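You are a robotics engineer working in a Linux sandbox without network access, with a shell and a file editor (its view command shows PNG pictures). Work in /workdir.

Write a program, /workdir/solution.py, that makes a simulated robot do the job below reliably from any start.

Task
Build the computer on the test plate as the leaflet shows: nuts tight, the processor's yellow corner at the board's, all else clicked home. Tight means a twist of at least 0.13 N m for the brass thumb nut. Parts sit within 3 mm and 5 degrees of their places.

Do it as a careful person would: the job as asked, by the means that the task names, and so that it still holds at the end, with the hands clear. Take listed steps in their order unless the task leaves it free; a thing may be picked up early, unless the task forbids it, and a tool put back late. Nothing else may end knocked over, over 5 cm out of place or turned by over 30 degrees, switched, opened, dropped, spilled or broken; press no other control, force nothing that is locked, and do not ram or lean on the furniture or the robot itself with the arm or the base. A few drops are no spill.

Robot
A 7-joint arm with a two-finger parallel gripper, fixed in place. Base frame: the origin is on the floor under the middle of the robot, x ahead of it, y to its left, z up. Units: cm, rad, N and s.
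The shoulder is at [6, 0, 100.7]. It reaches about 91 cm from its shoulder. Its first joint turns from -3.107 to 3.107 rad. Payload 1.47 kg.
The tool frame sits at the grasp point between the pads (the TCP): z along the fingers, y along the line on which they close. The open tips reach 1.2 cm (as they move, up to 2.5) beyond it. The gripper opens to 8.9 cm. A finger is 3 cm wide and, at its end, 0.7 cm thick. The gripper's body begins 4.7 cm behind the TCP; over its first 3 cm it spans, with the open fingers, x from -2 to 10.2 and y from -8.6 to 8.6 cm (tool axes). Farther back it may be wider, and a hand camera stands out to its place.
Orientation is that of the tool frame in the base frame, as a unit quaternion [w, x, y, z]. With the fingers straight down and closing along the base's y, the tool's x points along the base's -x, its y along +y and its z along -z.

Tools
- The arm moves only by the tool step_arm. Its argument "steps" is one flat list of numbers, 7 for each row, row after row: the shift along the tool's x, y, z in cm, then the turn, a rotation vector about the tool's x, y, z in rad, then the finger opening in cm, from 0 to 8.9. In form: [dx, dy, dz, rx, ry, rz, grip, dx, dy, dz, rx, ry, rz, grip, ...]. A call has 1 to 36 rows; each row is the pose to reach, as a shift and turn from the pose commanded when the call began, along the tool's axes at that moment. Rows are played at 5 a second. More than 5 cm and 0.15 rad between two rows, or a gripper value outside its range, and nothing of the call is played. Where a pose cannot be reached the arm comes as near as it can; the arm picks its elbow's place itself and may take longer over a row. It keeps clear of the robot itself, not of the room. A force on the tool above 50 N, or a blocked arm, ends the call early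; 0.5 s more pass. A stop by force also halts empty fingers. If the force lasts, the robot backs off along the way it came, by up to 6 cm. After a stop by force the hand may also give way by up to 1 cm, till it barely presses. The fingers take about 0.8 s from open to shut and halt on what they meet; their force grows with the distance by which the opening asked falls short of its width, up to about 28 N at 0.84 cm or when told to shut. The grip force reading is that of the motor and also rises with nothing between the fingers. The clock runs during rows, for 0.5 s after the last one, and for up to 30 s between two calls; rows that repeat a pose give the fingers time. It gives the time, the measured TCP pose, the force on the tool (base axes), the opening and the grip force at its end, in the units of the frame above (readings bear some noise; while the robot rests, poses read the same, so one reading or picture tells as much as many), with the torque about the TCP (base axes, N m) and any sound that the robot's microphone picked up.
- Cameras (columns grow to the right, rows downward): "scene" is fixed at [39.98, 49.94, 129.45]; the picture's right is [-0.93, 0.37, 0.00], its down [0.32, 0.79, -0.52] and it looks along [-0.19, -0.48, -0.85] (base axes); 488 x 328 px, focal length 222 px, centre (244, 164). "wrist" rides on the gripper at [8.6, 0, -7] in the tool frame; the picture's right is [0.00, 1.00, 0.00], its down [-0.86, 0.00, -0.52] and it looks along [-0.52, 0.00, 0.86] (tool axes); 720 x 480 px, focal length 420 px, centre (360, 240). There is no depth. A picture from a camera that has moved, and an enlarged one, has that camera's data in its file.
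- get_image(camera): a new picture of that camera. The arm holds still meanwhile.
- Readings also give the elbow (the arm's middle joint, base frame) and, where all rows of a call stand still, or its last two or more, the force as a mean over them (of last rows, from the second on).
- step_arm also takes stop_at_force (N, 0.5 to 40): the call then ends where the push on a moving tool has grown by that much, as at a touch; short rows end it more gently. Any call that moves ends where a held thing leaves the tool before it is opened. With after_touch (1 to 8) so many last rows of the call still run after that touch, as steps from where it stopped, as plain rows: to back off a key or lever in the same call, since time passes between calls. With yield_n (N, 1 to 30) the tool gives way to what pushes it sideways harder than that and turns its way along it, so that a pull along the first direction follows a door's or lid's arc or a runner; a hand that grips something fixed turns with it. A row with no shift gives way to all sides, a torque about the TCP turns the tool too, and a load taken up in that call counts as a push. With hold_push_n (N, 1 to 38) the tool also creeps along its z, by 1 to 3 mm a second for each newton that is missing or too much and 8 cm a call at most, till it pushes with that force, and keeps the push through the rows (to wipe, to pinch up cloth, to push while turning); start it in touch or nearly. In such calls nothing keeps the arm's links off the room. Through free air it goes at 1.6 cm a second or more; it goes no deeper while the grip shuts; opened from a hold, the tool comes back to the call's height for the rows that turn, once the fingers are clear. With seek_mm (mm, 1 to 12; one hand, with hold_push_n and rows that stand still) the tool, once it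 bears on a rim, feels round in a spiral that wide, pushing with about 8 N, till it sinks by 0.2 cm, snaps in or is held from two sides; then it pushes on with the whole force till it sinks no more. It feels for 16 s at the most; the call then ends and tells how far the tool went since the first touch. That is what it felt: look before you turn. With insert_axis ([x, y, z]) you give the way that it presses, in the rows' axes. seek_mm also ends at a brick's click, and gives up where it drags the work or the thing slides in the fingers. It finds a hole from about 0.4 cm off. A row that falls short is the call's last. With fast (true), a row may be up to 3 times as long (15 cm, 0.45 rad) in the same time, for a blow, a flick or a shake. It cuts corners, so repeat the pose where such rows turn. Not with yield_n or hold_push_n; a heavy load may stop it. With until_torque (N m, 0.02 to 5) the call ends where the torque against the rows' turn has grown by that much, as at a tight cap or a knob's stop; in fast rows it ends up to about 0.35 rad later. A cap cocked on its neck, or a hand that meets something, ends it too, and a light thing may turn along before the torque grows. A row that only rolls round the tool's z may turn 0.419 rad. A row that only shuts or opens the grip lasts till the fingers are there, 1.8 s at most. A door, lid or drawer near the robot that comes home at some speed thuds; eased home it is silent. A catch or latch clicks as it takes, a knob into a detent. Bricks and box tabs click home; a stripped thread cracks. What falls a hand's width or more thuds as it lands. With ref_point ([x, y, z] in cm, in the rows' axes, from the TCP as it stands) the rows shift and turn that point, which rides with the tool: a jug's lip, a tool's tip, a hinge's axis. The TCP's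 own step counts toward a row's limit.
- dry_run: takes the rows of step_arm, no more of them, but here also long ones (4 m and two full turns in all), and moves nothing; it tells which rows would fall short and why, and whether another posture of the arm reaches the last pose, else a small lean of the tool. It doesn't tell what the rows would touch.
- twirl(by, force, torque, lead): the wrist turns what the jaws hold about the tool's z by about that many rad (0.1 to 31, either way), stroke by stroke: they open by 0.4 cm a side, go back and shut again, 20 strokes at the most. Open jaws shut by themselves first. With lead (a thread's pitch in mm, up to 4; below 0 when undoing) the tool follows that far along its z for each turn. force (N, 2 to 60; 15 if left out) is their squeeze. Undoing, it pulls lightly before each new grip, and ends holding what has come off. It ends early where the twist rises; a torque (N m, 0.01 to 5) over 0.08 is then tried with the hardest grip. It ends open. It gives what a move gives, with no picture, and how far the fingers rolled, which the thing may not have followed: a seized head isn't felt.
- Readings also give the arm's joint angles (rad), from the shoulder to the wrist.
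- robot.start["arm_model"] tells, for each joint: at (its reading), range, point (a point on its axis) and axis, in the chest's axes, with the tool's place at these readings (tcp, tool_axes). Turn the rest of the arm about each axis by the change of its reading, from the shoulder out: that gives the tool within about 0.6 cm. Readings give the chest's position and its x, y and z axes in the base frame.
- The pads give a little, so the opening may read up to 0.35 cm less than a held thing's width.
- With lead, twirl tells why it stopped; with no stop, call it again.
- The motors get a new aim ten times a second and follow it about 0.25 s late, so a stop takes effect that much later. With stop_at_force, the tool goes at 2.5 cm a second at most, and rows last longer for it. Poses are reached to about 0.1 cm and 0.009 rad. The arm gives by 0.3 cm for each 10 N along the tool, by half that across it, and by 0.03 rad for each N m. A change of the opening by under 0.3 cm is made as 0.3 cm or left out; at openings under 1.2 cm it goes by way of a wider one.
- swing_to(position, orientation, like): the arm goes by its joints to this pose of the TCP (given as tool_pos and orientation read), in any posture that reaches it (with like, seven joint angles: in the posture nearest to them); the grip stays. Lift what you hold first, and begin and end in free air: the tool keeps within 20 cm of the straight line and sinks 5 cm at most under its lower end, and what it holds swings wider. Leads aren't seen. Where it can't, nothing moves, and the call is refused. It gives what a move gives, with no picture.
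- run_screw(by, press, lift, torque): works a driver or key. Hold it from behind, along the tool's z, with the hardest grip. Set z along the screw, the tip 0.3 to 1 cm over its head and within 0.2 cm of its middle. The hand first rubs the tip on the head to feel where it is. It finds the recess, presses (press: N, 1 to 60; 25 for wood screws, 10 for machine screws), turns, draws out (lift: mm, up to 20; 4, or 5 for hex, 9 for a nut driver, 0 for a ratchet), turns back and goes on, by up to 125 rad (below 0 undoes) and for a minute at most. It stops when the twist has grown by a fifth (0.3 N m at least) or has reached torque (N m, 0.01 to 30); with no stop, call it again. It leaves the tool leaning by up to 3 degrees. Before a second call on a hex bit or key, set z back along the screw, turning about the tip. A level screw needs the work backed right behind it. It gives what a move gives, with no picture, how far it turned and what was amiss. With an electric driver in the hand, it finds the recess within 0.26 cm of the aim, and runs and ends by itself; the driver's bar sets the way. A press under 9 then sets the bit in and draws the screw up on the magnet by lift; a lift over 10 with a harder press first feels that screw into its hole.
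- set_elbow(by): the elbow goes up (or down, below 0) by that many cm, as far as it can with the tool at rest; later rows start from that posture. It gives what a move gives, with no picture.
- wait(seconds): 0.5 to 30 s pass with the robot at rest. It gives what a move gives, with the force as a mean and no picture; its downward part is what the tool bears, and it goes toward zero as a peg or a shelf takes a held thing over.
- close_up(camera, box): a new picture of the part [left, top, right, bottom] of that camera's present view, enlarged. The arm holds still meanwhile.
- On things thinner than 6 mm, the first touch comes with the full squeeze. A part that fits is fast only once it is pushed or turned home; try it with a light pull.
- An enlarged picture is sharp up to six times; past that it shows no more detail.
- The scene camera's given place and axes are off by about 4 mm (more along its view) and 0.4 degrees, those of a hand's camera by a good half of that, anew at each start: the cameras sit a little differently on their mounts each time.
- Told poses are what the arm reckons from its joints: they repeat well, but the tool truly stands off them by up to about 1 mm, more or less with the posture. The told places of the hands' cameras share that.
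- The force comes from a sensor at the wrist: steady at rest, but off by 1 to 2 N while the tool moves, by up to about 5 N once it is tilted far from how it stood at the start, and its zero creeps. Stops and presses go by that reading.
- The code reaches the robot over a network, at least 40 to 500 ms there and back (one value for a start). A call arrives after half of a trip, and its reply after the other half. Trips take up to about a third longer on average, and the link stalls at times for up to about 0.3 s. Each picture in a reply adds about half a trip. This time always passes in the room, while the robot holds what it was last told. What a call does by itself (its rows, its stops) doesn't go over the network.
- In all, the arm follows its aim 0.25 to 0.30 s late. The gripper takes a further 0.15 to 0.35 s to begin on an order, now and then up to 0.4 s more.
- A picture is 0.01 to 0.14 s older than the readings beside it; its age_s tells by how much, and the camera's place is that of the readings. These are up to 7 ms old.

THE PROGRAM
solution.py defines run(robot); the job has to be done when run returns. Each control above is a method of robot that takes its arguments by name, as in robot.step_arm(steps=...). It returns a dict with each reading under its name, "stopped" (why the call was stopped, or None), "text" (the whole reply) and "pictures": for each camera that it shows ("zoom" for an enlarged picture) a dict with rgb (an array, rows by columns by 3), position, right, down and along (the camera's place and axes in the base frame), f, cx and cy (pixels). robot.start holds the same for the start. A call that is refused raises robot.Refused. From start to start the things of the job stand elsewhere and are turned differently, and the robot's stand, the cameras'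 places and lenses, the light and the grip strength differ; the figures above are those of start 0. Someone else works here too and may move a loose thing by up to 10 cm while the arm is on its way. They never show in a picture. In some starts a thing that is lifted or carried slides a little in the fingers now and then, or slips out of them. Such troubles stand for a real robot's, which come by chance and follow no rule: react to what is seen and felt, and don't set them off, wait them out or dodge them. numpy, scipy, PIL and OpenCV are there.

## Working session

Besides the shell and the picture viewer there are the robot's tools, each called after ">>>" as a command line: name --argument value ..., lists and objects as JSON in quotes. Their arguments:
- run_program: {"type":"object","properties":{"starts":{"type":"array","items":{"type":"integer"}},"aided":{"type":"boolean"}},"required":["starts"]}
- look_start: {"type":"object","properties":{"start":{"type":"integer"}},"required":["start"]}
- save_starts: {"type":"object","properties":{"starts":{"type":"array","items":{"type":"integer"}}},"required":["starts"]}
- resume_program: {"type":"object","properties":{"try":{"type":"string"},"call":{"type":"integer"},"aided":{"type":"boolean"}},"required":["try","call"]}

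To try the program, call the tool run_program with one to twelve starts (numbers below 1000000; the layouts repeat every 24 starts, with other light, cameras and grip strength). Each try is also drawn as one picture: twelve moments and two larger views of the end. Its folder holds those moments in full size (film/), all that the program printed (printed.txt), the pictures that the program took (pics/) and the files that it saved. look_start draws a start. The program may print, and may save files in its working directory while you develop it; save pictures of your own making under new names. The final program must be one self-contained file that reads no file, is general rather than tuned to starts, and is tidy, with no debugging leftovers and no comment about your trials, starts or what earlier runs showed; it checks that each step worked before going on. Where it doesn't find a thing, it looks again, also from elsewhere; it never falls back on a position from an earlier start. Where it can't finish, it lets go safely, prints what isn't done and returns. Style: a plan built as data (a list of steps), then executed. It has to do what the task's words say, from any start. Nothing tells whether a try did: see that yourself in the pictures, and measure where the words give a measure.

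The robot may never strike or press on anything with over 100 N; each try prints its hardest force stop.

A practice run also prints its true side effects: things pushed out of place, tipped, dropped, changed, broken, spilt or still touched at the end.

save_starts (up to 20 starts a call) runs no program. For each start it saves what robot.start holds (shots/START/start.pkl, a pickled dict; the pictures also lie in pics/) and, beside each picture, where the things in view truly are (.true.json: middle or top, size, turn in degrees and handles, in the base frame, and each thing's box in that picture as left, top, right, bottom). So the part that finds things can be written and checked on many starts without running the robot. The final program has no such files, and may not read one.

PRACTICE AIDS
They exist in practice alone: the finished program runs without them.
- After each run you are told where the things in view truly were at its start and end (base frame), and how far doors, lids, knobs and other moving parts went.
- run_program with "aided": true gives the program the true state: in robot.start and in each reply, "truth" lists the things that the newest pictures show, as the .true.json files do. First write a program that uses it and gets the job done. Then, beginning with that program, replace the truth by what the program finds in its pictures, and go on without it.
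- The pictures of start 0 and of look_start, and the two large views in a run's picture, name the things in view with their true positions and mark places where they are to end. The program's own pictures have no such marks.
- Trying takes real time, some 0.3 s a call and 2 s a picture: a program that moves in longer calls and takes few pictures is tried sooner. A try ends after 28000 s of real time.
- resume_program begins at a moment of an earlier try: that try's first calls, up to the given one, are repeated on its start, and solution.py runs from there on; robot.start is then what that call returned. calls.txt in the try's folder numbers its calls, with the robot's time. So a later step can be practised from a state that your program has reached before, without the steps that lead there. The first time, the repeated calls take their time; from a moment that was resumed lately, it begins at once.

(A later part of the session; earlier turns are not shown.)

```bash
cd /workdir/dev; cat src/50_planning* src/60_bench*
```

```text
# ------------------------------------------------------------------ planning

MAP_ORIGIN, MAP_CELLS, MAP_SCALE = np.array([-10, -100]), (2000, 1300), 10
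TILTS = np.radians([0, 4, 8, 12, 16, 20, 25, 30, 35, 40, 45, 50, 55, 60, -5, -10, -20, -30, -35, -40])
POLAR_SCALE, SWING = (1, 55, 1, 20, 20, 12), 10  # cm for each polar unit; the length from which the arm swings
HANDLING = 5      # the cost of putting a part down once more to grasp it anew
SCOOP = 0.62      # how far a toppled card or memory module is tipped up to be grasped by its faces
SLOT_PLAY = 0.09  # how far the card may lean in its slot, where the arm would not reach it upright

# The tool's pose in the part's frame, the part's width there with its slack, the opening to come with,
# how far down the part the fingers reach, and a cost.
Grasp = namedtuple("Grasp", "frame width slack opened depth cost")
# A pose in which a part may be let go, its cost, and the cost from there on where no plain move follows.
Stop = namedtuple("Stop", "pose cost onward", defaults=[0, np.inf])
# A grasp, the part's poses before and after, whether that is its goal, how it leans on going in,
# and how far it can be turned there.
Move = namedtuple("Move", "grasp source target final lean stroke")


def cells(points):
    """Columns and rows of these points in the maps of the bench."""
    return np.clip(np.rint((points[..., :2] - MAP_ORIGIN) * MAP_SCALE), 0, np.subtract(MAP_CELLS[::-1], 1)).astype(np.int32)


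def read_map(layer, points):
    index = cells(np.asarray(points))
    return layer[index[..., 1], index[..., 0]]


def widened(layer, margin):
    size = 2 * round(margin * MAP_SCALE) + 1
    return cv2.dilate(layer, cv2.getStructuringElement(cv2.MORPH_ELLIPSE, (size, size)))


def skin(low, high, spacing):
    """A grid of points over the faces of a block."""
    shares = np.array(list(product(*(spaced(length, spacing) for length in np.subtract(high, low)))))
    return low + shares[(shares % 1 == 0).any(axis=1)] * np.subtract(high, low)


@lru_cache(None)
def hand_points(gap, opened):
    """Points on the fingertips, and on the rest of the hand, in the tool's frame."""
    blocks = finger_blocks(gap, opened)
    body = [((-2, -8.6, -7.7), (2, 8.6, -4.7)), ((2, -5, -10), (10.2, 5, -4.7)), ((-4.5, -4.5, -20), (4.5, 4.5, -9))]
    return (np.vstack([skin(*block, 0.3 if k < 2 else 0.7) for k, block in enumerate(blocks[:4])]),
            np.vstack([skin(*block, 1.3 if k < 6 else 3) for k, block in enumerate(blocks[4:] + body)]))


def lowest_point(tool, gap):
    """The middle of the fingertips' lowest edge or face, from the TCP, in the base's axes."""
    side = -np.sign(tool[2, 0]) * min(1, abs(tool[2, 0]) / 0.15)
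    point = tool[:3, :3] @ (PAD * side, 0, tip_reach(gap))
    return point - Z * PAD * abs(tool[2, 0]) * (1 - abs(side))


class Terrain:
    """How high things stand on the bench: those of the job, and whatever else is there."""

    def __init__(self, things, level, clutter):
        known = np.full(MAP_CELLS, level, np.float32)
        solids = [place(thing.pose, solid) for thing in things for solid in thing.shape.solids]
        for solid in sorted(solids, key=lambda points: points[:, 2].max()):
            cv2.fillConvexPoly(known, cv2.convexHull(cells(solid)), float(solid[:, 2].max()))
        self.fine, self.fat, self.clutter = widened(known, 0.1), widened(known, 0.6), level + clutter
        self.level, self.cruise = level, np.maximum(np.maximum(self.fat, level + 2), widened(self.clutter, 0.6))
        self.wide = cv2.dilate(self.cruise, np.ones((4 * MAP_SCALE, 4 * MAP_SCALE), np.uint8))

    @staticmethod
    def clearance(layer, tools, points):
        moved = points @ tools[:, :3, :3].transpose(0, 2, 1) + tools[:, None, :3, 3]
        return (moved[..., 2] - read_map(layer, moved)).min(axis=1)

    def cost(self, tools, gap, opened):
        """How awkward and how cramped these poses are, as ends of a move straight down."""
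        cost = np.maximum(strain(tools), strain(pose(2 * Z) @ tools))
        usable = np.isfinite(cost)
        tips, body = hand_points(gap, opened)
        tools = tools[usable]
        tight, roomy, body_room = (self.clearance(layer, tools, points) for layer, points in
                                   [(self.fine, tips), (self.fat, tips), (self.fat, body)])
        unknown = np.minimum(self.clearance(self.clutter, tools, tips), self.clearance(self.clutter, tools, body) - 1.5)
        cost[usable] += np.where((tight < -0.03) | (body_room < 0.2), np.inf,
                                 20 * np.clip(0.1 - roomy, 0, 0.1) + 2 * np.maximum(1.5 - body_room, 0) ** 2
                                 + 5 * np.maximum(-0.03 - unknown, 0))
        return cost

    def best(self, tools, gap, preference=0):
        """The least costly of these tool poses."""
        cost = self.cost(np.array(tools), gap, gap) + preference
        if not np.isfinite(cost.min()):
            raise Trouble("there is no way to bring the hand there")
        return tools[cost.argmin()]

    def route(self, start, goal, points, least, swung, laden):
        """A way between two polar poses for these points of the hand: up and in, across, out and down.

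        A laden hand would rather go round tall things than over them."""
        options = []
        for height, radius, upright in product((0, 7, 8.5, 10, 12, 15, 19, 24, 30), (np.inf, 66, 58, 50, 46, 42, 36), (1, 0.4, 0)):
            def leaving(end):
                top = max(end[2], self.level + max(height, least))
                return [end, np.r_[end[:2], end[2] + upright * (top - end[2]), end[3:]],
                        np.r_[min(end[0], radius), end[1], top, 0 if swung else end[3], end[4:]]]

            stations = np.array(leaving(start) + leaving(goal)[::-1])
            options.append((stations, np.linalg.norm(np.diff(stations, axis=0) * POLAR_SCALE, axis=1)))
        best = (np.inf, None)
        for stations, lengths in sorted(options, key=lambda option: option[1].sum()):
            if lengths.sum() >= best[0]:
                break
            legs = [a + spaced(length + 0.01, 1.5)[:, None] * (b - a) for a, b, length in zip(stations, stations[1:], lengths)]
            across = swing_path(stations[2:4], spaced(lengths[2] + 0.01, 1.5)) if swung else legs[2]
            way, cost = [np.vstack(legs[:2]), across, np.vstack(legs[3:])], lengths.sum()
            for rows, layer in zip(way, (self.cruise, self.wide if swung else self.cruise, self.cruise)):
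                tools = from_polar(rows)
                cost += (3 * (np.maximum(2.5 - self.clearance(layer, tools, points), 0) ** 2).sum()
                         + 100 * np.maximum(stretch(tools) - REACH + 0.2, 0).sum() + 20 * np.isinf(strain(tools)).sum()
                         + 8 * laden * (read_map(self.wide, tools[:, :3, 3]) > self.level + 3.6).sum())
            best = min(best, (cost, way), key=lambda option: option[0])
        return best[1]


@lru_cache(None)
def grasps_of(shape):
    """Every way to pinch one of the shape's holds from above, with the fingers tilted or not."""
    pad = np.array([(x, 0, -z) for x in np.linspace(-PAD, PAD, 30) for z in np.linspace(0, 2, 21)])
    cores, grasps = np.array(shape.cores), []
    approaches = [(hold, up) for hold in shape.holds for up in hold.sides]
    for (hold, up), side, tilt, lift in product(approaches, (1, -1), TILTS, (0, 0.15, 0.4)):
        closing, block = side * np.eye(3)[hold.axis], corners(hold.low, hold.high)
        top, width = (block @ up).max(), np.ptp(block @ closing)
        depth = min(np.ptp(block @ up), 2) - lift
        if closing @ up or depth < 0.25 or (lift > 0.2 and depth < 0.7):
            continue
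        forward = np.cross(up, closing)
        frame = pose(axes=np.array([forward, closing, -up]).T) @ spin(Y * tilt)
        points = place(frame, pad + Z * tip_reach(width))
        lowest = (points @ up).min()
        contact = points[points @ up <= lowest + depth].mean(axis=0)
        for shift in hold.shifts:
            offset = block.mean(axis=0) + shift * forward - contact
            grasp = pose(offset + up * (top - depth - lowest - offset @ up)) @ frame
            opened = width + min(width + 0.2, 1)
            fingers = place(grasp, hand_points(width + 0.05, opened)[0])[:, None, None]
            if not (np.sign(fingers - cores).sum(axis=2) == 0).all(axis=-1).any():
                cost = hold.cost + 3 * lift / depth + 0.3 * abs(shift) + (depth < 0.5) * min(15 * abs(tilt), 1)
                grasps.append(Grasp(grasp, width, hold.slack, opened, depth, cost))
    return grasps


def grasp_costs(shape, frames, terrain):
    """The cost of each of the shape's grasps (columns) with the part at each of these poses (rows)."""
    return np.transpose([terrain.cost(np.array(frames) @ grasp.frame, grasp.width, grasp.opened) + grasp.cost / 2
                         for grasp in grasps_of(shape)])


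def is_toppled(part):
    return part.shape in (MEMORY, CARD) and abs(part.pose[2, 2]) < 0.3


def tipped_up(shape, frame):
    """A flat part's pose with its upper edge lifted by a finger: turned about that edge, and raised a little."""
    points, along = place(frame, shape.outline), frame[:3, 2]
    edge = frame[:3, 3] + shape.holds[0].high[2] * along
    return pose(0.3 * Z) @ turned(frame, SCOOP * np.cross(along, Z), np.r_[edge[:2], points[:, 2].min()])


def strokes(table):
    """From the costs of grasps all round a nut: the cost and the angle of the best clockwise stroke from each."""
    worst = np.maximum.accumulate([np.roll(table, steps, axis=0) for steps in range(ROUND - 3)])
    costs = worst[1:] + 24 / np.arange(1, len(worst))[:, None, None]
    return costs.min(axis=0), (costs.argmin(axis=0) + 1) * 2 * np.pi / ROUND


def plan_move(part, goal, stops, terrain, failed):
    """The first move of the cheapest way to bring a part to its goal, by way of stops if need be.

    Tool poses like those from which moves have failed are shunned."""
    frames = np.array([part.shape.variants(frame) for frame in [part.pose, goal, *(stop.pose for stop in stops)]])
    eased = np.concatenate([frames[:1], pose(0.15 * Z) @ frames[1:]])
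    leans = np.array([spin(Y * angle) for angle in ((0, SLOT_PLAY, -SLOT_PLAY) if part.shape is CARD else (0,))])
    lean = leans[(grasp_costs(part.shape, eased[1, 0] @ leans, terrain).min(axis=1) + 100 * abs(leans[:, 0, 2])).argmin()]
    eased[1] = eased[1] @ lean
    table = grasp_costs(part.shape, eased.reshape(-1, 4, 4), terrain).reshape(*frames.shape[:2], -1)
    grasps = np.array([grasp.frame for grasp in grasps_of(part.shape)])
    if is_toppled(part):
        scooping = grasp_costs(part.shape, [tipped_up(part.shape, part.pose)], terrain)
        table[0] = np.where(abs(grasps[:, 2, 1]) < 0.5, scooping, table[0])
    table[1] += 14 * (1 - grasps[:, 2, 2] ** 2)
    table[2:] += np.reshape([stop.cost for stop in stops], (-1, 1, 1))
    for tool in failed:
        misses = inverse(tool) @ frames[0, :, None] @ grasps
        table[0] += 7 * ((np.trace(misses, axis1=2, axis2=3) > 3.9) & (np.linalg.norm(misses[..., :3, 3], axis=2) < 1.5))
    angles = np.zeros(table.shape)
    if part.shape is NUT:
        table[1], angles[1] = strokes(np.where(grasps[:, 2, 2] < -np.cos(0.6), table[1], np.inf))
    costs = table.min(axis=1)
    moves = (costs[:, None] + costs).min(axis=2) + HANDLING
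    ahead = np.array([np.inf, 0, *(stop.onward for stop in stops)])
    for _ in range(3):
        ahead = np.minimum(ahead, (moves + ahead).min(axis=1))
    there = 1 + (moves[0] + ahead)[1:].argmin()
    if not np.isfinite(moves[0, there] + ahead[there]):
        raise Trouble(f"there is no way to bring the {part.name} to its place")
    choice = (costs[0] + costs[there]).argmin()
    trace('plan', part.name, 'to', there - 1, 'cost', costs[0, choice], costs[there, choice], 'ahead', ahead[there], 'direct', moves[0, 1] - HANDLING)
    source, target = table[[0, there], :, choice].argmin(axis=1)
    return Move(grasps_of(part.shape)[choice], frames[0, source], frames[there, target], there == 1, lean,
                angles[there, target, choice])

# ------------------------------------------------------------------ the bench

# Camera stations for a look over the whole bench: bearing in degrees, height, tilt of the hand.
SURVEY = ([(turn, 129, 0.71) for turn in (58, 34, 10, -14, -38)] + [(turn, 117, 0.35) for turn in (-30, -7, 16, 39)])
LOOSE_PARTS = {**{f"{which} nut": NUT for which in ("first", "second", "third", "fourth")},
               "heat sink": SINK, "fan": FAN, "power module": MODULE}
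KNOWN = (0.15, 0.15, 0.05, 0.002, 0.002, 0.01)  # doubt about a thing that has been seen from close by
SEEN, SURE = 0.42, 0.6  # the quality of fit at which a thing counts as seen, and as surely seen


class Bench:
    """What is known of the things on the bench, and the moves and looks that rest on it."""

    def __init__(self, arm):
        self.arm, self.things, self.mount = arm, {}, np.eye(4)
        self.fallen = {}  # for each thing that has been lost track of, poses in which it may be
        self.shifts = cycle([(0, 0, 0), (11, 0, -0.15), (-11, 0, -0.08)])
        self.level = 74.0  # a bench's usual height, until it has been touched
        self.clutter = np.zeros(MAP_CELLS, np.float32)  # the height of what is not part of the job
        self.ground = np.ones(MAP_CELLS, bool)          # where a small part could lie

    def terrain(self, left_out=None):
        standing = [thing for thing in self.others(left_out) if thing.host is not self.arm]
        return Terrain(standing, self.level, self.clutter)

    def held(self):
        return [thing for thing in self.things.values() if thing.host is self.arm]

    def travel(self, tool, grip=None):
        """Moves the hand, with what it holds, through free air."""
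        arm = self.arm
        tips, body = hand_points(round(arm.gap, 1), round(max(arm.gap, grip or 0), 1))
        load = [place(thing.offset, skin(solid.min(axis=0), solid.max(axis=0), 1.5))
                for thing in self.held() for solid in thing.shape.solids[:4]]
        start, goal, askew, pace = arm.polar, to_polar(tool), arm.askew, 2 if load else 3.5
        swung = askew or np.linalg.norm(((goal - start) * POLAR_SCALE)[[0, 1, 5]]) > SWING
        points = np.vstack([tips[::7], body[::2], *load])
        up, across, down = self.terrain().route(start, goal, points, 19 * askew, swung, bool(load))
        arm.grip = arm.grip if grip is None else grip
        if swung:
            arm.follow(up, pace)
            swung = (askew or not arm.askew) and arm.swing(from_polar(across)[-1])
            arm.follow(down if swung else np.vstack([across, down]), pace)
        else:
            arm.follow(np.vstack([up, across, down]), pace)
        arm.rest(1)
        if np.linalg.norm(arm.pose[:3, 3] - tool[:3, 3]) > 1:
            raise Trouble("the arm did not get to where it was sent")

    def view(self):
        arm = self.arm
        return View(arm.robot.get_image(camera="wrist")["pictures"]["wrist"], arm.pose[:3, 3], arm.gap, self.mount)

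    def look_at(self, point, distance=22, roll=0.0, slant=0.0):
        """Takes a picture of a point from above or at a slant, where the shut fingers do not hide it."""
        tools, preference = [], []
        for tilt, extra in product((0, 0.15, 0.35, 0.55, 0.75, 0.9), np.arange(-6, 7) * 0.4):
            frame = hand(bearing(point) + roll + extra, tilt)
            tools.append(pose(point - place(frame @ CAMERA, distance * unit(Z - 0.15 * Y))) @ frame)
            preference.append(3 * extra ** 2 + 25 * (tilt + slant - 0.55) ** 2)
        self.travel(self.terrain().best(tools, 0, preference), grip=0)
        return self.view()

    def look_round(self, point, distance):
        return [self.look_at(point, distance, roll, slant) for roll, slant in ((-1.05, 0.5), (0, -0.35), (1.05, 0.5))]

    def survey(self):
        """Pictures of the whole bench; each time from slightly different places."""
        views, shift = [], next(self.shifts)
        for turn, height, tilt in np.add(SURVEY, shift):
            frame = hand(np.radians(turn), tilt)
            station = SHOULDER * (1, 1, 0) + place(at(yaw=np.radians(turn)), (42, 0, height))
            self.travel(pose(station - place(frame, CAMERA[:3, 3])) @ frame, grip=0)
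            views.append(self.view())
        return views

    def come_over(self, point, height, frames=None):
        """Brings the tips of the shut fingers to this height over a point."""
        frames = frames or [hand(heading, tilt) for heading in np.arange(16) * np.pi / 8 for tilt in TILTS[:11]]
        tools = [pose(point + 0.3 * Z - lowest_point(frame, 0)) @ frame for frame in frames]
        tool = pose((height - 0.3) * Z) @ (self.terrain().best(tools, 0) if len(tools) > 1 else tools[0])
        self.travel(pulled_in(pose(1.5 * Z) @ tool), grip=0)
        self.arm.glide(tool)

    def feel(self, point, doubt, frames=None):
        """Touches a point from above; gives by how much it lies higher than was thought."""
        self.come_over(point, doubt, frames)
        if not self.arm.probe(-2 * doubt * Z, 2.5, pace=0.12):
            raise Trouble("the fingers touched nothing")
        self.arm.rest()
        error = self.arm.pose[2, 3] + lowest_point(self.arm.pose, 0)[2] - point[2]
        self.arm.glide(pose(Z) @ self.arm.aim)
        trace('feel', error)
        return error

    def explore(self):
        """Finds everything, the bench's height, and how the camera truly sits on the hand."""
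        views = self.survey()
        for name, shape in (("parts holder", STOCKED_HOLDER), ("test plate", PLATE), ("motherboard", BOARD)):
            views += self.pick_out({name: shape}, views)
        holder, plate, board = self.things.values()
        for name, (shape, pocket) in POCKETS.items():
            self.things[name] = Thing(name, shape, holder.pose @ pocket, holder)
        self.map_clutter(views)
        rise = self.feel(place(plate.pose, PLATE.feel), 2) + plate.pose[2, 3] - self.level
        self.level += rise
        for thing, height in ((holder, HOLDER_TOP), (plate, 0), (board, REST_LEVEL)):
            thing.pose = pose(Z * (self.level + height - thing.pose[2, 3])) @ thing.pose
        near = [self.look_at(place(holder.pose, (5, -3, 0)), distance, roll)
                for distance, roll in ((24, -2.4), (30, -1.4), (20, 0), (30, 1.4), (24, 2.4))]
        for reach in (0.6, 0.3):
            fit([holder], near, [LYING], reach, calibrate=True)
        trace('mount', self.mount[:3, 3], turn_of(self.mount) * 1000, 'level', self.level)
        fit([plate, board], views, [LYING, LYING], 0.5)
        holder.shape = HOLDER
        self.pick_out(LOOSE_PARTS, views + near)
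        self.map_clutter(views)
        show('survey', views[1], list(self.things.values()))
        show('near', views[6], [])

    def map_clutter(self, views):
        """Whatever hides the bench's own colour, and is no thing of the job, stands in the way."""
        plate, size = self.things["test plate"], MAP_CELLS[::-1]
        around = place(plate.pose, [(x, y, 0) for x in range(-13, 14) for y in (-12, 12)])
        samples = [view.values(view.project(around)[0], 1.4) for view in views]
        colour = np.median(np.vstack([values[clear > 0] for values, clear in samples]), axis=0)
        square = np.array([(x, y, self.level) for x in (30, 70) for y in (-20, 20)])
        bare, shown, pale, open_to_view = np.zeros((4, *MAP_CELLS), bool)
        for view in views:
            free, layer = np.ones_like(view.clear), np.float32(view.channels(1.4))
            for thing in self.things.values():
                for solid in thing.shape.solids:
                    outline = cv2.convexHull(view.project(place(thing.pose, solid))[0].astype(np.int32))
                    cv2.fillConvexPoly(free, outline, 0)
            free = view.clear * cv2.erode(free, np.ones((9, 9), np.uint8))
            alike = np.linalg.norm((layer - colour)[..., 1:4], axis=2) < 0.45 * np.linalg.norm(colour[1:4])
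            warp = cv2.getPerspectiveTransform(np.float32(view.project(square)[0]), np.float32(cells(square)))
            for total, mask in ((bare, free * alike), (shown, view.clear), (open_to_view, free),
                                (pale, free * (layer[..., 0] > colour[0] + 0.08))):
                total |= cv2.warpPerspective(mask, warp, size, flags=cv2.INTER_NEAREST) > 0
        other = cv2.morphologyEx(np.uint8(open_to_view & ~bare), cv2.MORPH_OPEN, np.ones((8, 8), np.uint8))
        large = cv2.morphologyEx(other | ~shown, cv2.MORPH_OPEN, np.ones((75, 75), np.uint8))
        tall = large & (cv2.blur(np.float32(pale | ~shown), (80, 80)) > 0.4)
        cv2.circle(tall, cells(SHOULDER).tolist(), 62 * MAP_SCALE, 0, -1)
        self.ground = large == 0
        inward = cv2.distanceTransform(widened(tall, 1.5), cv2.DIST_L2, 3) / MAP_SCALE
        self.clutter = np.maximum(np.float32(3.5) * other, 4 * inward)
        board = self.things["motherboard"]
        cv2.fillConvexPoly(self.clutter, cv2.convexHull(cells(place(board.pose, corners((-6, -6, 0), (6, 6, 0))))), 2.5)

    def supports(self, point):
        """The heights of what a small part might lie on at this point."""
        heights = [self.level] if read_map(self.ground, point + corners((-3, -3, 0), (3, 3, 0))).any() else []
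        for name in ("parts holder", "test plate", "motherboard"):
            slab = self.things[name].shape.solids[0]
            inside = (slab.max(axis=0) - abs(place(inverse(self.things[name].pose), point)))[:2].min()
            if inside > -2:
                heights = (heights if inside < 3 else []) + [place(self.things[name].pose, slab)[:, 2].max()]
        return heights

    def pick_out(self, wanted, views):
        """Finds the wanted things in the views, or in further ones, which it gives."""
        further = []
        for shape in dict.fromkeys(wanted.values()):
            names = [name for name in wanted if wanted[name] is shape]
            for attempt in range(3):
                hits = self.candidates(shape, shape.rests if attempt else shape.rests[:1], views + further)
                for quality, thing in distinct(hits)[:len(names) + 2]:
                    if names and quality < SURE:
                        further.append(self.look_at(thing.centre, 22 + shape.radius, 0.5 * attempt))
                        quality = self.refit(thing, further[-1:], 1)
                    trace('candidate', names[:1], quality, thing.pose)
                    if names and quality > (SEEN + SURE) / 2:
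                        thing.name = names.pop(0)
                        self.things[thing.name] = thing
                if not names:
                    break
                further += self.survey()
            else:
                raise Trouble(f"the {names[0]} was not found")
        return further

    def others(self, thing=None):
        return [other for other in self.things.values() if other is not thing and other.name not in self.fallen]

    def candidates(self, shape, rests, views, supports=None):
        """Where the views may show this shape, apart from the things already known."""
        known = self.others()
        height = {PLATE: 0, STOCKED_HOLDER: 0, BOARD: REST_LEVEL - 0.16}.get(shape)
        levels = (supports or self.supports) if height is None else lambda _: [self.level + height]
        return [(quality, thing) for up in rests
                for quality, thing in detect(shape, up, views, self.level + (height or 0), levels, known, self.doubt(shape))
                if quality > SEEN - 0.2 and is_new(thing, known)]

    def hypotheses(self, shape, views, hints, middle, reach):
        """Poses around a point that a lost thing may have: near the hints, or lying any way up on anything."""
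        terrain = self.terrain()

        def supports(point):
            heights = self.supports(point)
            top = max(read_map(terrain.fine, point), read_map(terrain.clutter, point))
            if top < self.level + 3.2 and all(abs(top - height) > 0.3 for height in heights):
                heights.append(top)
            return heights if np.linalg.norm((point - middle)[:2]) < reach else []

        hinted = [Thing("", shape, frame) for frame in hints]
        hits = [(track(thing, views, 1.2, 0.3, LYING, self.others()) + 0.02, thing) for thing in hinted]
        return self.possible(hits + self.candidates(shape, shape.rests, views, supports))

    def possible(self, hits):
        """The hits, best first, that are neither sunk into something nor things already known."""
        heights, known = self.terrain().fine, self.others()
        return [(quality, thing) for quality, thing in best_first(hits)
                if place(thing.pose, thing.shape.outline)[:, 2].min() > self.level - 0.35
                and thing.centre[2] > read_map(heights, thing.centre) - 1 and is_new(thing, known)]

    def scrutinise(self, shape, views, hints, middle):
        """The pose, level or leaning, that fits close views of a lost thing best: (quality, thing)."""
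        hits = self.hypotheses(shape, views, hints, middle, shape.radius + 1)[:5]
        for _, level in hits[:]:
            raised, leaning = Thing("", shape, level.pose), Thing("", shape, tumble(shape, level.pose, views))
            hits += [(refine(raised, views, FREE_HEIGHT, self.others()) - 0.02, raised),
                     (refine(leaning, views, LEANING, self.others()) - 0.06, leaning)]
        trace('scrutinised', [(round(float(q), 2), brief(t.pose)) for q, t in self.possible(hits)[:3]])
        return self.possible(hits)[:1]

    def search_for(self, thing):
        """Finds a thing that has fallen or been moved: around where it was, then all over the bench."""
        shape, hints, found = thing.shape, self.fallen[thing.name], []
        middle = np.r_[thing.centre[:2], read_map(self.terrain().fine, thing.centre) + 0.5]
        for distance in (24, 42, None, None):
            views = self.look_round(middle, distance + shape.radius) if distance else self.survey()
            for _, guess in distinct(self.hypotheses(shape, views, hints, middle, distance or np.inf))[:2]:
                views = self.look_round(guess.centre, 18 + shape.radius)
                for quality, best in self.scrutinise(shape, views, [guess.pose], guess.centre):
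                    stayed = any(apart(best.pose, frame)[0] < 0.8 for frame in hints)
                    if shape in PRINTS and not stayed:
                        best.pose = by_print(best, views)
                    found = best_first(found + [(quality + 0.1 * stayed, best)])
                    show('found', views[1], [best], self.others())
                if found and found[0][0] > SURE:
                    return found[0][1].pose
        if not found or found[0][0] < (SEEN + SURE) / 2:
            raise Trouble(f"the {thing.name} was not found")
        return found[0][1].pose

    @staticmethod
    def doubt(shape):
        return LEANING if shape is MODULE else LYING

    def refit(self, thing, views, span, doubt=None):
        swing = np.pi if thing.shape is PROCESSOR else span / max(thing.shape.radius, 4)
        quality = track(thing, views, span, swing, doubt or self.doubt(thing.shape), self.others(thing))
        trace('refit', thing.name, quality)
        show('refit', views[-1], [thing], self.others(thing))
        return quality

    def confirm(self, thing, view):
        """Refines a thing's pose if the view shows it about where it was thought to be."""
        before = thing.pose
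        share = fit([thing], [view], [KNOWN], 0.3, self.others(thing))[0]
        trace('confirm', thing.name, share, (thing.pose - before)[:3, 3])
        show('confirm', view, [thing], self.others(thing))
        if share >= 0.5 or self.refit(thing, [view], 1, LYING) > SURE:
            return True
        thing.pose = before
        return False

    def find(self, thing):
        """Looks at a thing where it was last seen, and searches for it if it is not there."""
        if thing.name not in self.fallen:
            before, middle = thing.pose, place(thing.pose, thing.shape.outline.mean(axis=0))
            distance = 18 + thing.shape.radius
            views = self.look_round(middle, distance + 2) if thing.shape is MODULE else [self.look_at(middle, distance)]
            if self.refit(thing, views, 1.2) > SURE:
                return
            thing.pose, self.fallen[thing.name] = before, [before]
        trace('LOST', thing.name)
        thing.pose = self.search_for(thing)
        del self.fallen[thing.name]
        show('FOUND', self.view(), [thing], self.others(thing))

    def free_spots(self, part, count):
        """Up to so many places for a part, in easy reach and with bare bench around them."""
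        terrain, near = self.terrain(part), self.things["test plate"].centre
        free = self.ground & (self.clutter == 0) & (terrain.fat < self.level + 0.05)
        room = cv2.distanceTransform(np.uint8(free), cv2.DIST_L2, 3) / MAP_SCALE
        points = np.array([(x, y, self.level) for x in range(20, 80, 2) for y in range(-60, 60, 2)])
        merit = (np.minimum(read_map(room, points), 7) - 0.12 * abs(np.linalg.norm(points[:, :2], axis=1) - 52)
                 - 0.03 * np.linalg.norm(points - near, axis=1) - 100 * (read_map(room, points) < 3.6))
        spots = []
        while len(spots) < count and merit.max() > -50:
            spots.append(points[merit.argmax()])
            merit[np.linalg.norm(points - spots[-1], axis=1) < 10] -= 100
        return spots
```

```bash
cd /workdir/dev; cat src/70_job*
```

```text
# ------------------------------------------------------------------ the job

# A part, what it goes on, its seat there, how far above the seat it can first touch, and how it is fixed.
Step = namedtuple("Step", "part host seat rim fasten")

HELD = (0.06, 0.03, 0.25, 0.005, 0.015, 0.005)   # doubt about a part in the fingers, in the tool's axes
SAGGING = (0.1, 0.1, 0.25, 0.03, 0.03, 0.01)     # the same for the board, which is held off its middle
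THREAD, PITCH, TIGHT = 0.49, 0.07, 0.15          # a nut's travel, its travel per turn, its twist in N m
PUSH, PULL = 33, 7                               # newtons: enough to click any part home; a light pull
TRIES = 9


class Job:
    def __init__(self, robot):
        self.arm = Arm(robot)
        self.bench = Bench(self.arm)
        self.move, self.seat = None, None  # the move under way, and where on its host it brings the part
        self.gripped = None                # the part's pose in the tool's frame when the fingers shut
        self.failed = []                   # for each mishap in this step, the move that was under way

    def carry_out(self, plan):
        pending = list(plan)
        try:
            self.bench.explore()
            keep(self, pending)
            while pending:
                self.attempt(pending[0])
                pending.pop(0)
                keep(self, pending)
        except Trouble as trouble:
            trace('GAVE UP', trouble)
            print(f"Stopped: {trouble}. Not done:", ", ".join(step.part for step in pending))
        self.clear_away()

    def clear_away(self):
        """Puts back what is still held, and takes the hand out of the way."""
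        try:
            for part in self.bench.held():
                self.set_down(part, self.move.source)
            self.bench.travel(pulled_in(pose(10 * Z) @ self.arm.aim))
        except Trouble as trouble:
            print(f"The hand could not be cleared: {trouble}.")

    def attempt(self, step):
        """Works on a step till it is done; after a mishap it goes on from what it then sees."""
        part, host, self.failed = self.bench.things[step.part], self.bench.things[step.host], []
        for _ in range(TRIES):
            try:
                if self.advance(step, part, host):
                    return
            except Trouble as trouble:
                trace('TROUBLE', step.part, trouble)
                show('trouble', self.bench.view(), [part])
                self.failed.append(self.move)
                if len(self.failed) > 1 and not any(self.failed[-2:]):
                    raise
                self.back_off(part)
        raise Trouble(f"the {step.part} could not be fitted")

    def holding(self):
        return -self.move.grasp.slack < self.arm.gap - self.move.grasp.width < 0.2

    def back_off(self, part):
        """Frees the hand after a mishap. A part that is still held and comes away stays in the fingers."""
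        arm = self.arm
        arm.rest()
        if part.host is arm and self.holding() and not arm.probe(1.5 * Z, PULL) and self.holding():
            return
        part.put_on(None)
        self.bench.fallen.setdefault(part.name, [part.pose, self.move.source] if self.move else [part.pose])
        if arm.grip < arm.gap - 0.2:
            arm.set_grip(min(arm.gap + 1, 8.9))
        arm.probe(2.5 * Z, PULL, pace=0.5)

    def advance(self, step, part, host):
        """Moves a part to its seat, or to a stop on the way there; tells whether it is fitted."""
        if part.host is self.arm and sum(move is self.move for move in self.failed) > 2:
            self.set_down(part, self.move.source)
        if part.host is not self.arm:
            caught = self.prepare(step, part, host)
            if not self.take(part):
                if not caught:
                    raise Trouble(f"the {part.name} does not come up")
                (Job.tighten if part.shape is NUT else Job.press_home)(self, part, host, self.seat)
                return True
        if self.move.final or part.shape is BOARD:
            self.line_up(part, host, self.seat @ self.move.lean, step.rim)
            step.fasten(self, part, host, self.seat)
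        else:
            self.set_down(part, self.move.target)
        return self.move.final

    def prepare(self, step, part, host):
        """Finds the part and plans its next move; tells whether it is in its seat already, in part or fully."""
        bench, self.move = self.bench, None
        if np.linalg.norm(part.centre - host.centre) > 15 if part.shape is BOARD else self.failed:
            bench.find(host)
        bench.find(part)
        goal, shunned = host.pose @ step.seat, [move.source @ move.grasp.frame for move in self.failed if move]
        move = plan_move(part, goal, self.stops(part, goal), bench.terrain(part), shunned)
        distance, angle = min((apart(frame, goal) for frame in part.shape.variants(part.pose)), key=lambda miss: miss[1])
        caught = move.final and distance < step.rim + 0.2 and angle < 0.15
        self.move = move._replace(source=pose(part.pose[:3, 3], move.target[:3, :3])) if caught else move
        self.seat = inverse(host.pose) @ move.target
        trace('move', to_polar(move.source @ move.grasp.frame), to_polar(move.target @ move.grasp.frame), move.grasp.width, move.final, move.stroke, caught)
        return caught

    def stops(self, part, goal):
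        """Where a part can be left for a while; it is not laid further from upright than it is."""
        shape, spots = part.shape, self.bench.free_spots(part, 2 if part.pose[2, 2] > -0.5 else 5)
        if shape is BOARD:
            return [Stop(goal @ at(yaw=np.pi))]

        def laid(up, height=0):
            return [pose(spot + height * Z) @ at(yaw=yaw) @ shape.resting(up) for spot in spots
                    for yaw in np.arange(0, 2 * np.pi / (shape.symmetry if abs(up[2]) == 1 else 1) - 0.01, np.pi / 6)]

        stops = [Stop(frame) for up in shape.rests for frame in laid(up)
                 if up[2] > part.pose[2, 2] - 0.5 and not (up[2] and shape in (MEMORY, DONGLE, CARD))]
        if part.pose[2, 2] < -0.5:  # upside down: let go far enough tipped, it rolls over
            up = unit(X + Z * (0.27 if shape in (CELL, PROCESSOR) else -0.4))
            stops += [Stop(frame, 3 * height, HANDLING) for height in (0.3, 1.5, 3.3, 4.5) for frame in laid(up, height)]
        if shape in (MEMORY, CARD) and part.pose[2, 2] < 0.9:
            stops += self.ledges(part, goal)
        return stops

    def ledges(self, part, goal):
        """Stops for a toppled card or memory module: flat on the fan, with its upper edge overhanging."""
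        shape, terrain, stops = part.shape, self.bench.terrain(part), []
        for up, top in product(shape.rests[1:], FAN.variants(self.bench.things["fan"].pose @ at(z=1.4))):
            shift = (2.5 - 0.7 * shape.feel[2], 0, -(shape.outline @ up).min())
            frame = top @ pose(shift, np.array([Z, np.cross(up, Z), up]))
            scooping, fitting = grasp_costs(shape, [tipped_up(shape, frame), goal], terrain)
            stops.append(Stop(frame, 0, HANDLING + (scooping + np.minimum(fitting, 50)).min()))
        return stops

    def take(self, part):
        """Grasps the part; tells whether it comes up under a light pull."""
        arm, grasp = self.arm, self.move.grasp
        tool = (self.scoop if is_toppled(part) and abs(grasp.frame[2, 1]) < 0.5 else self.straddle)(part, grasp)
        arm.set_grip(0)
        trace('grip', arm.gap, grasp.width, (tool - arm.pose)[:3, 3], arm.force)
        if not self.holding():
            raise Trouble(f"the {part.name} is not between the fingers as it should be")
        miss = inverse(arm.pose) @ tool
        self.gripped = pose(miss[:3, 3] * (1, 0, 1)) @ spin(turn_of(miss) * Y) @ inverse(grasp.frame)
        part.host, part.offset = arm, self.gripped
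        stuck = arm.probe(1.3 * Z, PULL, pace=0.3)
        trace('lift', stuck, arm.force)
        if stuck:
            self.ease_off()
        self.must_hold(part)
        return not stuck

    def draw_near(self, part, tool, opened):
        """Stops short of a tool pose for a last look at the part."""
        self.bench.travel(pulled_in(tool @ pose(-5 * Z)), opened)
        if self.bench.refit(part, [self.bench.view()], 0.6, LYING) < SEEN:
            raise Trouble(f"the {part.name} is no longer where it was")

    def straddle(self, part, grasp):
        """Lowers the open fingers round the part; gives the tool pose of the grasp."""
        arm, bench = self.arm, self.bench
        part.pose = self.move.source
        tool, heights = part.pose @ grasp.frame, place(part.pose, part.shape.outline)[:, 2]
        if np.ptp(heights) < 0.7:
            part.pose = pose(Z * bench.feel(np.r_[part.centre[:2], heights.max()], 0.5, [pose(axes=tool[:3, :3])])) @ part.pose
        self.draw_near(part, tool, grasp.opened)
        if part.shape.symmetry == ROUND and abs(part.pose[2, 2]) > 0.9:
            part.pose = pose(part.pose[:3, 3], self.move.source[:3, :3])
        tool = part.pose @ grasp.frame
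        bench.travel(pose((grasp.depth + 0.4) * Z) @ tool)
        lowest = tool[:3, 3] - max(0.38 - grasp.depth, 0) * Z
        if arm.probe(lowest - arm.aim[:3, 3], 4, pace=0.3) and arm.pose[2, 3] - tool[2, 3] > 0.3 * grasp.depth:
            raise Trouble(f"the fingers met something on their way round the {part.name}")
        return tool

    def scoop(self, part, grasp):
        """Slips a finger under a part's overhanging edge and tips it up between the pads; gives the tool pose."""
        arm, opened = self.arm, grasp.opened + grasp.depth
        self.draw_near(part, tipped_up(part.shape, part.pose) @ grasp.frame, opened)
        tipped = tipped_up(part.shape, part.pose)
        tool, back = tipped @ grasp.frame, tipped[:3, 2]
        down = -np.sign(tool[2, 1]) * tool[:3, 1]
        underside = ((place(part.pose, part.shape.outline) - tool[:3, 3]) @ down).max()
        self.bench.travel(pose((underside + 0.12 - opened / 2) * down + (grasp.depth + 1) * back) @ tool)
        arm.probe(-(grasp.depth + 1.4) * back, 3, pace=0.2)
        show('under', self.bench.view(), [part])
        trace('under', arm.stopped, (arm.pose - tool)[:3, 3] @ back)
        arm.glide(pose(0.1 * back + grasp.depth * np.sin(SCOOP) * Z) @ arm.aim, 0.3)
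        arm.set_grip(0)
        show('tipped', self.bench.view(), [])
        trace('shut', arm.gap, arm.force)
        arm.glide(pose(part.shape.feel[2] * np.sin(SCOOP) * Z) @ arm.aim, 0.4)
        return arm.pose

    def must_hold(self, part):
        if not self.holding():
            raise Trouble(f"the {part.name} has slipped out of the fingers")

    def find_in_hand(self, part, views):
        """Sees how far a part has slid in the fingers. Unlike what is behind it, it is the same in all views."""
        for view in views:
            view.told = views[-1].told
        trials = []
        for slide in np.arange(-0.3, min(self.move.grasp.depth, 1.3), 0.3):
            part.offset = pose(slide * Z) @ self.gripped
            share = fit([part], views, [SAGGING if part.shape is BOARD else HELD], 0.3, axes=self.arm.pose[:3, :3])[0]
            least = min(contrast(part.shape, part.pose, [view], 0.08)[0] for view in views)
            trials.append((share + least - 0.15 * abs(slide), part.offset))
        part.offset = max(trials, key=lambda trial: trial[0])[1]
        trace('held', part.name, max(t[0] for t in trials), place(part.offset, part.shape.mark.centre) - place(self.gripped, part.shape.mark.centre), turn_of(part.offset @ inverse(self.gripped)) * 1000, self.arm.gap, np.array([t[0] for t in trials]))
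        show('hover', view, [part], list(self.bench.things.values()))

    def line_up(self, part, host, seat, rim):
        """Brings the held part just over its seat, going by pictures that show both."""
        arm, bench = self.arm, self.bench

        def hovering(height):
            return pose((rim + height) * Z) @ host.pose @ seat @ inverse(part.offset)

        bench.travel(pulled_in(hovering(2)))
        views = [bench.view()]
        if part.shape is not BOARD and not bench.confirm(host, views[0]):
            bench.find(host)
            bench.travel(pulled_in(hovering(2)))
            views = [bench.view()]
        self.find_in_hand(part, views)
        arm.glide(hovering(0.9))
        views.append(bench.view())
        self.find_in_hand(part, views)
        if part.shape is not BOARD:
            bench.confirm(host, views[1])
        arm.play(arm.line(hovering(0.3), 0.5), stop_at_force=4)

    def height(self, part, host, seat):
        return (inverse(host.pose @ seat) @ part.pose)[2, 3]

    def lower(self, part, host, seat, force=3):
        """Lowers the held part till it touches; gives how far above its seat that is."""
        slid = max(0, (part.offset - self.gripped)[2, 3])
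        touched = self.arm.probe(-(self.height(part, host, seat) + slid + 0.4 + force * GIVE_ALONG) * Z, force, pace=0.1)
        self.arm.rest()
        trace('lowered', touched, (inverse(host.pose @ seat) @ part.pose)[:3, 3], self.arm.force)
        self.must_hold(part)
        if not touched:
            raise Trouble(f"the {part.name} touched nothing")
        return self.height(part, host, seat)

    def release(self, part, host):
        self.arm.set_grip(self.move.grasp.opened)
        part.put_on(host)
        self.arm.glide(pose((self.move.grasp.depth + 0.6) * Z) @ self.arm.aim, 0.6)

    def set_down(self, part, frame):
        self.bench.travel(pulled_in(pose(2 * Z) @ frame @ inverse(self.gripped)))
        self.arm.glide(pose(2 * Z) @ frame @ inverse(self.gripped))
        self.arm.probe(-2.4 * Z, 3, pace=0.12)
        self.must_hold(part)
        self.release(part, None)
        part.pose = pose(part.pose[:3, 3] * (1, 1, 0) + frame[2, 3] * Z, frame[:3, :3])

    def check_seat(self, part, host, seat):
        """Looks whether the part sits in its place; in doubt, once more from elsewhere."""
        arm, bench = self.arm, self.bench
        bench.travel(pulled_in(arm.aim @ pose(-4 * Z)), max(arm.grip, 5))
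        if not (self.seated(part, host, seat, bench.view())
                or self.seated(part, host, seat, bench.look_at(part.centre, 18 + part.shape.radius))):
            raise Trouble(f"the {part.name} is not in its place")

    def seated(self, part, host, seat, view):
        bench, part.pose = self.bench, host.pose @ seat
        bench.confirm(host, view)
        quality = bench.refit(part, [view], 0.4, LYING)
        miss = inverse(seat) @ part.offset
        trace('SEATED', part.name, quality, miss[:3, 3], turn_of(miss), self.arm.snaps)
        part.pose = host.pose @ seat
        return (quality > SEEN - 0.1 and np.linalg.norm(miss[:3, 3]) < 0.25
                and (part.shape is not PROCESSOR or abs(turn_of(miss)[2]) < 0.08))

    def lay_board(self, board, plate, seat):
        if self.lower(board, plate, seat) > 0.25:
            self.lower(board, plate, seat, 8)
        self.release(board, None)
        board.pose = plate.pose @ seat
        views = [self.bench.look_at(board.centre, 30, roll) for roll in (-0.8, 0.8)]
        self.bench.refit(board, views, 1, FREE_HEIGHT)
        self.bench.refit(plate, views, 1)
        miss = inverse(plate.pose @ seat) @ board.pose
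        trace('SEATED board', miss[:3, 3], turn_of(miss))
        if np.linalg.norm(miss[:3, 3]) > 0.3:
            raise Trouble("the motherboard is not down on the studs")
        board.pose = pose(-miss[2, 3] * Z) @ board.pose
        if self.move.final:
            plate.host, plate.offset = board, inverse(seat)

    def lay_in(self, part, host, seat):
        if self.lower(part, host, seat) > 0.11:
            self.seek(5)
        self.release(part, host)
        self.check_seat(part, host, seat)

    def press_in(self, part, host, seat):
        snaps = self.arm.snaps
        self.lower(part, host, seat)
        self.release(part, host)
        self.press_till_click(part, host, seat, snaps)

    def push_in(self, part, host, seat):
        arm, snaps = self.arm, self.arm.snaps
        self.lower(part, host, seat)
        for _ in range(2):
            if arm.snaps == snaps and self.height(part, host, seat) < 0.3:
                self.bear_down(0.5)
            if arm.snaps == snaps:
                self.seek(PUSH)
                trace('after seek', (inverse(host.pose @ seat) @ part.pose)[:3, 3], arm.snaps - snaps)
        if arm.snaps == snaps and self.height(part, host, seat) > 0.3:
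            raise Trouble(f"the {part.name} did not go in")
        self.release(part, host)
        self.press_till_click(part, host, seat, snaps)

    def press_till_click(self, part, host, seat, snaps):
        for _ in range(2):
            if self.arm.snaps == snaps:
                self.press(part, host, seat)
        if self.arm.snaps == snaps:
            raise Trouble(f"the {part.name} did not click")
        self.check_seat(part, host, seat)

    def press_home(self, part, host, seat):
        """Makes sure of a part that sits in its seat and withstands a pull."""
        self.release(part, host)
        self.press(part, host, seat)
        self.check_seat(part, host, seat)

    def bear_down(self, travel):
        """Pushes straight down, allowing for the way the arm gives."""
        arm = self.arm
        axis = arm.pose[:3, 2]
        give = GIVE_ACROSS * Z + (GIVE_ALONG - GIVE_ACROSS) * axis * axis[2]
        arm.probe(-travel * Z - 1.3 * PUSH * give, PUSH, pace=0.12)
        trace('pushed', bool(arm.stopped), arm.force, arm.snaps)
        self.ease_off()

    def ease_off(self):
        arm = self.arm
        arm.rest()
        if np.linalg.norm(arm.force) > 5:
            axis = arm.pose[:3, 2]
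            give = GIVE_ACROSS * arm.force + (GIVE_ALONG - GIVE_ACROSS) * axis * (axis @ arm.force)
            arm.glide(pose(0.85 * give) @ arm.aim, 0.3)
            trace('eased', arm.force)

    def seek(self, force):
        self.arm.rest(8, hold_push_n=force, seek_mm=3, insert_axis=(-self.arm.aim[2, :3]).tolist())
        trace('seek', self.arm.stopped, self.arm.force)
        self.ease_off()

    def press(self, part, host, seat):
        self.bench.come_over(place(host.pose @ seat, part.shape.feel), self.height(part, host, seat) + 0.6)
        self.arm.probe(-2 * Z, 3)
        self.bear_down(0.3)
        self.arm.glide(pose(1.5 * Z) @ self.arm.aim)

    def screw_on(self, nut, board, seat):
        if self.lower(nut, board, seat) > THREAD + 0.17:
            self.seek(6)
        trace('after seek', (inverse(board.pose @ seat) @ nut.pose)[:3, 3], self.arm.force)
        if abs(self.height(nut, board, seat) - THREAD) > 0.28:
            raise Trouble(f"the {nut.name} did not slip onto its stud")
        self.tighten(nut, board, seat)

    def tighten(self, nut, board, seat):
        """Turns the nut stroke by stroke till the twist has stopped it more than once.

        Between strokes the hand moves over by as much as the stud was pushing it aside."""
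        arm, move = self.arm, self.move
        start, axis, total, stalls = arm.pose, nut.pose[:3, 3], 0, 0
        while True:
            arm.set_grip(0)
            if stalls:
                angle = self.turn(axis, -0.6, pace=0.08, until_torque=TIGHT)
            else:
                angle = self.turn(axis, -move.stroke, push=0.08 * (total < 7), until_torque=TIGHT)
            stalls, total = (stalls + 1) * ("torque" in (arm.stopped or "")), total - angle
            trace('stroke', angle, total, stalls, arm.force, arm.torque, arm.gap)
            if stalls == (2 if total > 5 * THREAD / PITCH else 4):
                break
            if total > 14 * THREAD / PITCH:
                raise Trouble(f"the {nut.name} turns without getting tight")
            gripping = arm.force
            arm.set_grip(move.grasp.opened)
            aside = GIVE_ACROSS * (gripping - arm.force) * (1, 1, 0)
            trace('aside', aside * 10)
            axis, start = axis + aside, pose(aside) @ start
            self.turn(axis, -angle, end=pose(-min(total * PITCH / (2 * np.pi), THREAD) * Z) @ start)
        self.release(nut, board)
        self.check_seat(nut, board, seat)

    def turn(self, axis, angle, pace=0.4, push=0.0, end=None, **options):
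        """Turns the hand about an upright axis, following the thread down; gives the angle reached."""
        arm = self.arm
        start, upright = arm.aim, arm.aim[2, 2] < -0.9995
        angles = angle * spaced(angle, pace if upright else min(pace, 0.14))[1:]
        tools = [pose((min(a, 0) * PITCH / (2 * np.pi) - push) * Z) @ turned(start, a * Z, axis) for a in angles]
        arm.play(tools + [end] * (end is not None), fast=bool(upright), **options)
        return angle / 2 + wrap(np.arctan2(*(arm.pose @ inverse(start))[1::-1, 0]) - angle / 2)


PLAN = [
    Step("motherboard", "test plate", at(z=BOARD_LEVEL), 1.0, Job.lay_board),
    *[Step(name, "motherboard", at(x, y), STUD_TOP - BOARD_LEVEL, Job.screw_on)
      for name, (x, y) in zip(LOOSE_PARTS, STUDS)],
    Step("processor", "motherboard", at(0.5, 2, 0.36), 0.2, Job.lay_in),
    Step("coin cell", "motherboard", at(6, -1.3, 0.4), 0.2, Job.press_in),
    Step("heat sink", "motherboard", at(0.5, 2, 0.8), 0.95, Job.push_in),
    Step("fan", "motherboard", at(0.5, 2, 3.4), 0.45, Job.push_in),
    Step("second memory module", "motherboard", at(0, -4.3, 0.22), 0.95, Job.push_in),
    Step("first memory module", "motherboard", at(0, -6.8, 0.22), 0.95, Job.push_in),
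    Step("dongle", "motherboard", at(6.2, 4.8, 0.42), 0.95, Job.push_in),
    Step("power module", "motherboard", at(9.2, 1.5, 0.2), 0.95, Job.push_in),
    Step("graphics card", "motherboard", at(-7.2, 1.2, 0.22), 0.55, Job.push_in),
]


def run(robot):
    Job(robot).carry_out(PLAN)
```

```bash
cd /workdir; grep -n -i "refus" runs/042_start15/calls.txt | head; grep -n "REFUSED" runs/0*/log.txt | head -30; sed -n 1000,1012p runs/042_start15/calls.txt | cut -c1-300; cat dev/wrap.py
```

```text
runs/022_start0/log.txt:1:[12 14] REFUSED it found no way there; nothing moved
runs/022_start10/log.txt:1:[12 12] REFUSED it found no way there; nothing moved
runs/022_start5/log.txt:1:[12 12] REFUSED it found no way there; nothing moved
runs/022_start5/log.txt:418:[659 1151] REFUSED it found no way there; nothing moved
runs/023_start2/log.txt:1:[13 16] REFUSED it found no way there; nothing moved
runs/023_start7/log.txt:1:[13 16] REFUSED it found no way there; nothing moved
runs/024_start1/log.txt:1:[12 13] REFUSED it found no way there; nothing moved
runs/024_start1/log.txt:168:[349 720] REFUSED it found no way there; nothing moved
runs/024_start1/log.txt:169:[376 757] REFUSED it found no way there; nothing moved
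runs/024_start17/log.txt:1:[12 16] REFUSED it found no way there; nothing moved
runs/024_start17/log.txt:375:[596 1291] REFUSED it found no way there; nothing moved
runs/024_start18/log.txt:1:[12 15] REFUSED it found no way there; nothing moved
runs/024_start2/log.txt:1:[13 15] REFUSED it found no way there; nothing moved
runs/024_start23/log.txt:1:[12 14] REFUSED it found no way there; nothing moved
runs/024_start3/log.txt:1:[12 12] REFUSED it found no way there; nothing moved
runs/024_start3/log.txt:191:[353 676] REFUSED it found no way there; nothing moved
runs/024_start3/log.txt:198:[390 721] REFUSED it found no way there; nothing moved
runs/024_start3/log.txt:205:[427 767] REFUSED it found no way there; nothing moved
runs/024_start7/log.txt:1:[13 16] REFUSED it found no way there; nothing moved
runs/024_start8/log.txt:1:[12 16] REFUSED it found no way there; nothing moved
runs/025_start11/log.txt:1:[13 16] REFUSED it found no way there; nothing moved
runs/025_start12/log.txt:1:[12 14] REFUSED it found no way there; nothing moved
runs/025_start18/log.txt:1:[12 15] REFUSED it found no way there; nothing moved
runs/025_start4/log.txt:1:[13 17] REFUSED it found no way there; nothing moved
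runs/025_start9/log.txt:1:[12 14] REFUSED it found no way there; nothing moved
runs/026_start0/log.txt:1:[12 14] REFUSED it found no way there; nothing moved
runs/026_start10/log.txt:1:[12 13] REFUSED it found no way there; nothing moved
runs/026_start12/log.txt:1:[12 14] REFUSED it found no way there; nothing moved
runs/026_start3/log.txt:1:[12 12] REFUSED it found no way there; nothing moved
runs/029_start0/log.txt:1:[12 14] REFUSED
1000 1886.3 s step_arm
1001 1886.4 s get_image
1002 1888.4 s step_arm
1003 1890.2 s step_arm
1004 1894.2 s step_arm
1005 1901.0 s step_arm
1006 1903.8 s step_arm
1007 1904.0 s get_image
1008 1905.1 s step_arm
1009 1907.2 s step_arm
1010 1909.0 s step_arm
1011 1910.3 s step_arm
1012 1910.4 s get_image

# ================= DEV WRAPPER =================
import pickle, time, traceback
np.set_printoptions(precision=2, suppress=True, linewidth=200)
class Proxy:
    def __init__(s, robot):
        s.r=robot; s.n=CALL0; s.Refused=robot.Refused; s.start=robot.start; s.t=0; s.truth={}; s.last=None; s.pics=0
        if 'tool_pos' not in s.start: s.start=robot.wait(seconds=.5); s.n+=1
    def __getattr__(s, name):
        def call(**kw):
            r=getattr(s.r,name)(**kw); s.n+=1; s.t=r.get('time',s.t); s.last=r
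            if name in('get_image','close_up'): s.seen=r.get('truth',[]); s.pics+=1
            else:
                ex=[l[:160] for l in r['text'].split('\n') if l and not l.startswith(('chest','elbow','joint','time','tool_pos','orient','ft_','wrist_','finger_','grasp_','mean'))]
                o={k:v for k,v in kw.items() if k not in('steps','position','orientation','like')}
                CALLS.write(f"{s.n} {s.t} {name} n={len(kw.get('steps',[]))//7} {o} p={r['tool_pos']} F={r.get('mean force',r['ft_force'])} T={r['wrist_torque']} g={r['finger_gap']}/{r['grasp_force']} q={np.array(r['joint angles'])} {ex}\n"); CALLS.flush()
                if any(('heard' in e or 'short' in e or 'left' in e) for e in ex): trace('   !',[e[:110] for e in ex])
            return r
        return call
def trace(*a):
    LOG.write(f'[{PX.n} {PX.t:.0f}] '+' '.join(f'{x:.3f}' if isinstance(x,(float,np.floating)) else brief(x) if getattr(x,'shape',0)==(4,4) else str(x) for x in a)+'\n'); LOG.flush()
TRUE={'plate':'test plate','board':'motherboard','nut':'thumb nut','processor':'processor','cell':'coin cell','sink':'heat sink','fan':'processor fan','memory':'memory','dongle':'dongle','power':'power module','card':'graphics'}
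def truth_of(t):
    k=[v for k,v in TRUE.items() if k in t.name]
    c=place(t.pose,(t.shape.outline.min(0)+t.shape.outline.max(0))/2)
    L=[x for x in getattr(PX,'seen',[]) if k and (x['name'].endswith(k[-1]) or k[-1] in('memory','graphics') and k[-1] in x['name'])]
    if not L: return ''
    x=min(L,key=lambda x:np.linalg.norm(np.array(x['centre'])-c))
    return f" true-est={np.array(x['centre'])-c} yaw={x.get('yaw')} tilt={x.get('tilt')}"
def show(tag,view,things,others=()):
    cv2.imwrite(f'v{PX.n:04d}_{tag}.jpg',overlay(view,things,others)[...,::-1],[cv2.IMWRITE_JPEG_QUALITY,88])
    for t in things: trace('   see',tag,t.name,t.pose,truth_of(t))
def keep(job,pending):
    S=dict(level=job.bench.level,mount=job.bench.mount,clutter=job.bench.clutter.astype(np.float16),done=len(PLAN)-len(pending),ground=np.packbits(job.bench.ground),grip=job.arm.grip,
           things=[(t.name,[k for k,v in globals().items() if v is t.shape][0],t.pose,t.host.name if isinstance(t.host,Thing) else None) for t in job.bench.things.values()])
    import gzip; pickle.dump(S,gzip.open(f'state{PX.n:04d}.pkl','wb',1)); trace('STATE',PX.n,S['done'])
def restore(job,path):
    import gzip; S=pickle.load(gzip.open(path)); b=job.bench; b.level=S['level']; b.mount[:]=S['mount']; b.clutter=S['clutter'].astype(np.float32); b.explore=lambda:None; job.arm.grip=S['grip']
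    if 'ground' in S: b.ground=np.unpackbits(S['ground']).reshape(MAP_CELLS)>0
    for n,sh,p,h in S['things']: b.things[n]=Thing(n,globals()[sh],p)
    for n,sh,p,h in S['things']:
        if h: b.things[n].put_on(b.things[h])
    return PLAN[S['done'] if isinstance(S['done'],int) else len(S['done']):]
real_run=globals().get('run')
def run(robot):
    global PX,LOG,CALLS
    LOG=open('log.txt','w'); CALLS=open('mycalls.txt','w'); PX=Proxy(robot); t0=time.process_time()
    try: main(PX)
    except Exception: trace(traceback.format_exc()); print(traceback.format_exc()[-700:])
    import resource; trace('END cpu',time.process_time()-t0,'pics',PX.pics,'MB',resource.getrusage(0).ru_maxrss//1024); print('end',PX.t)
def main(robot): real_run(robot)
```

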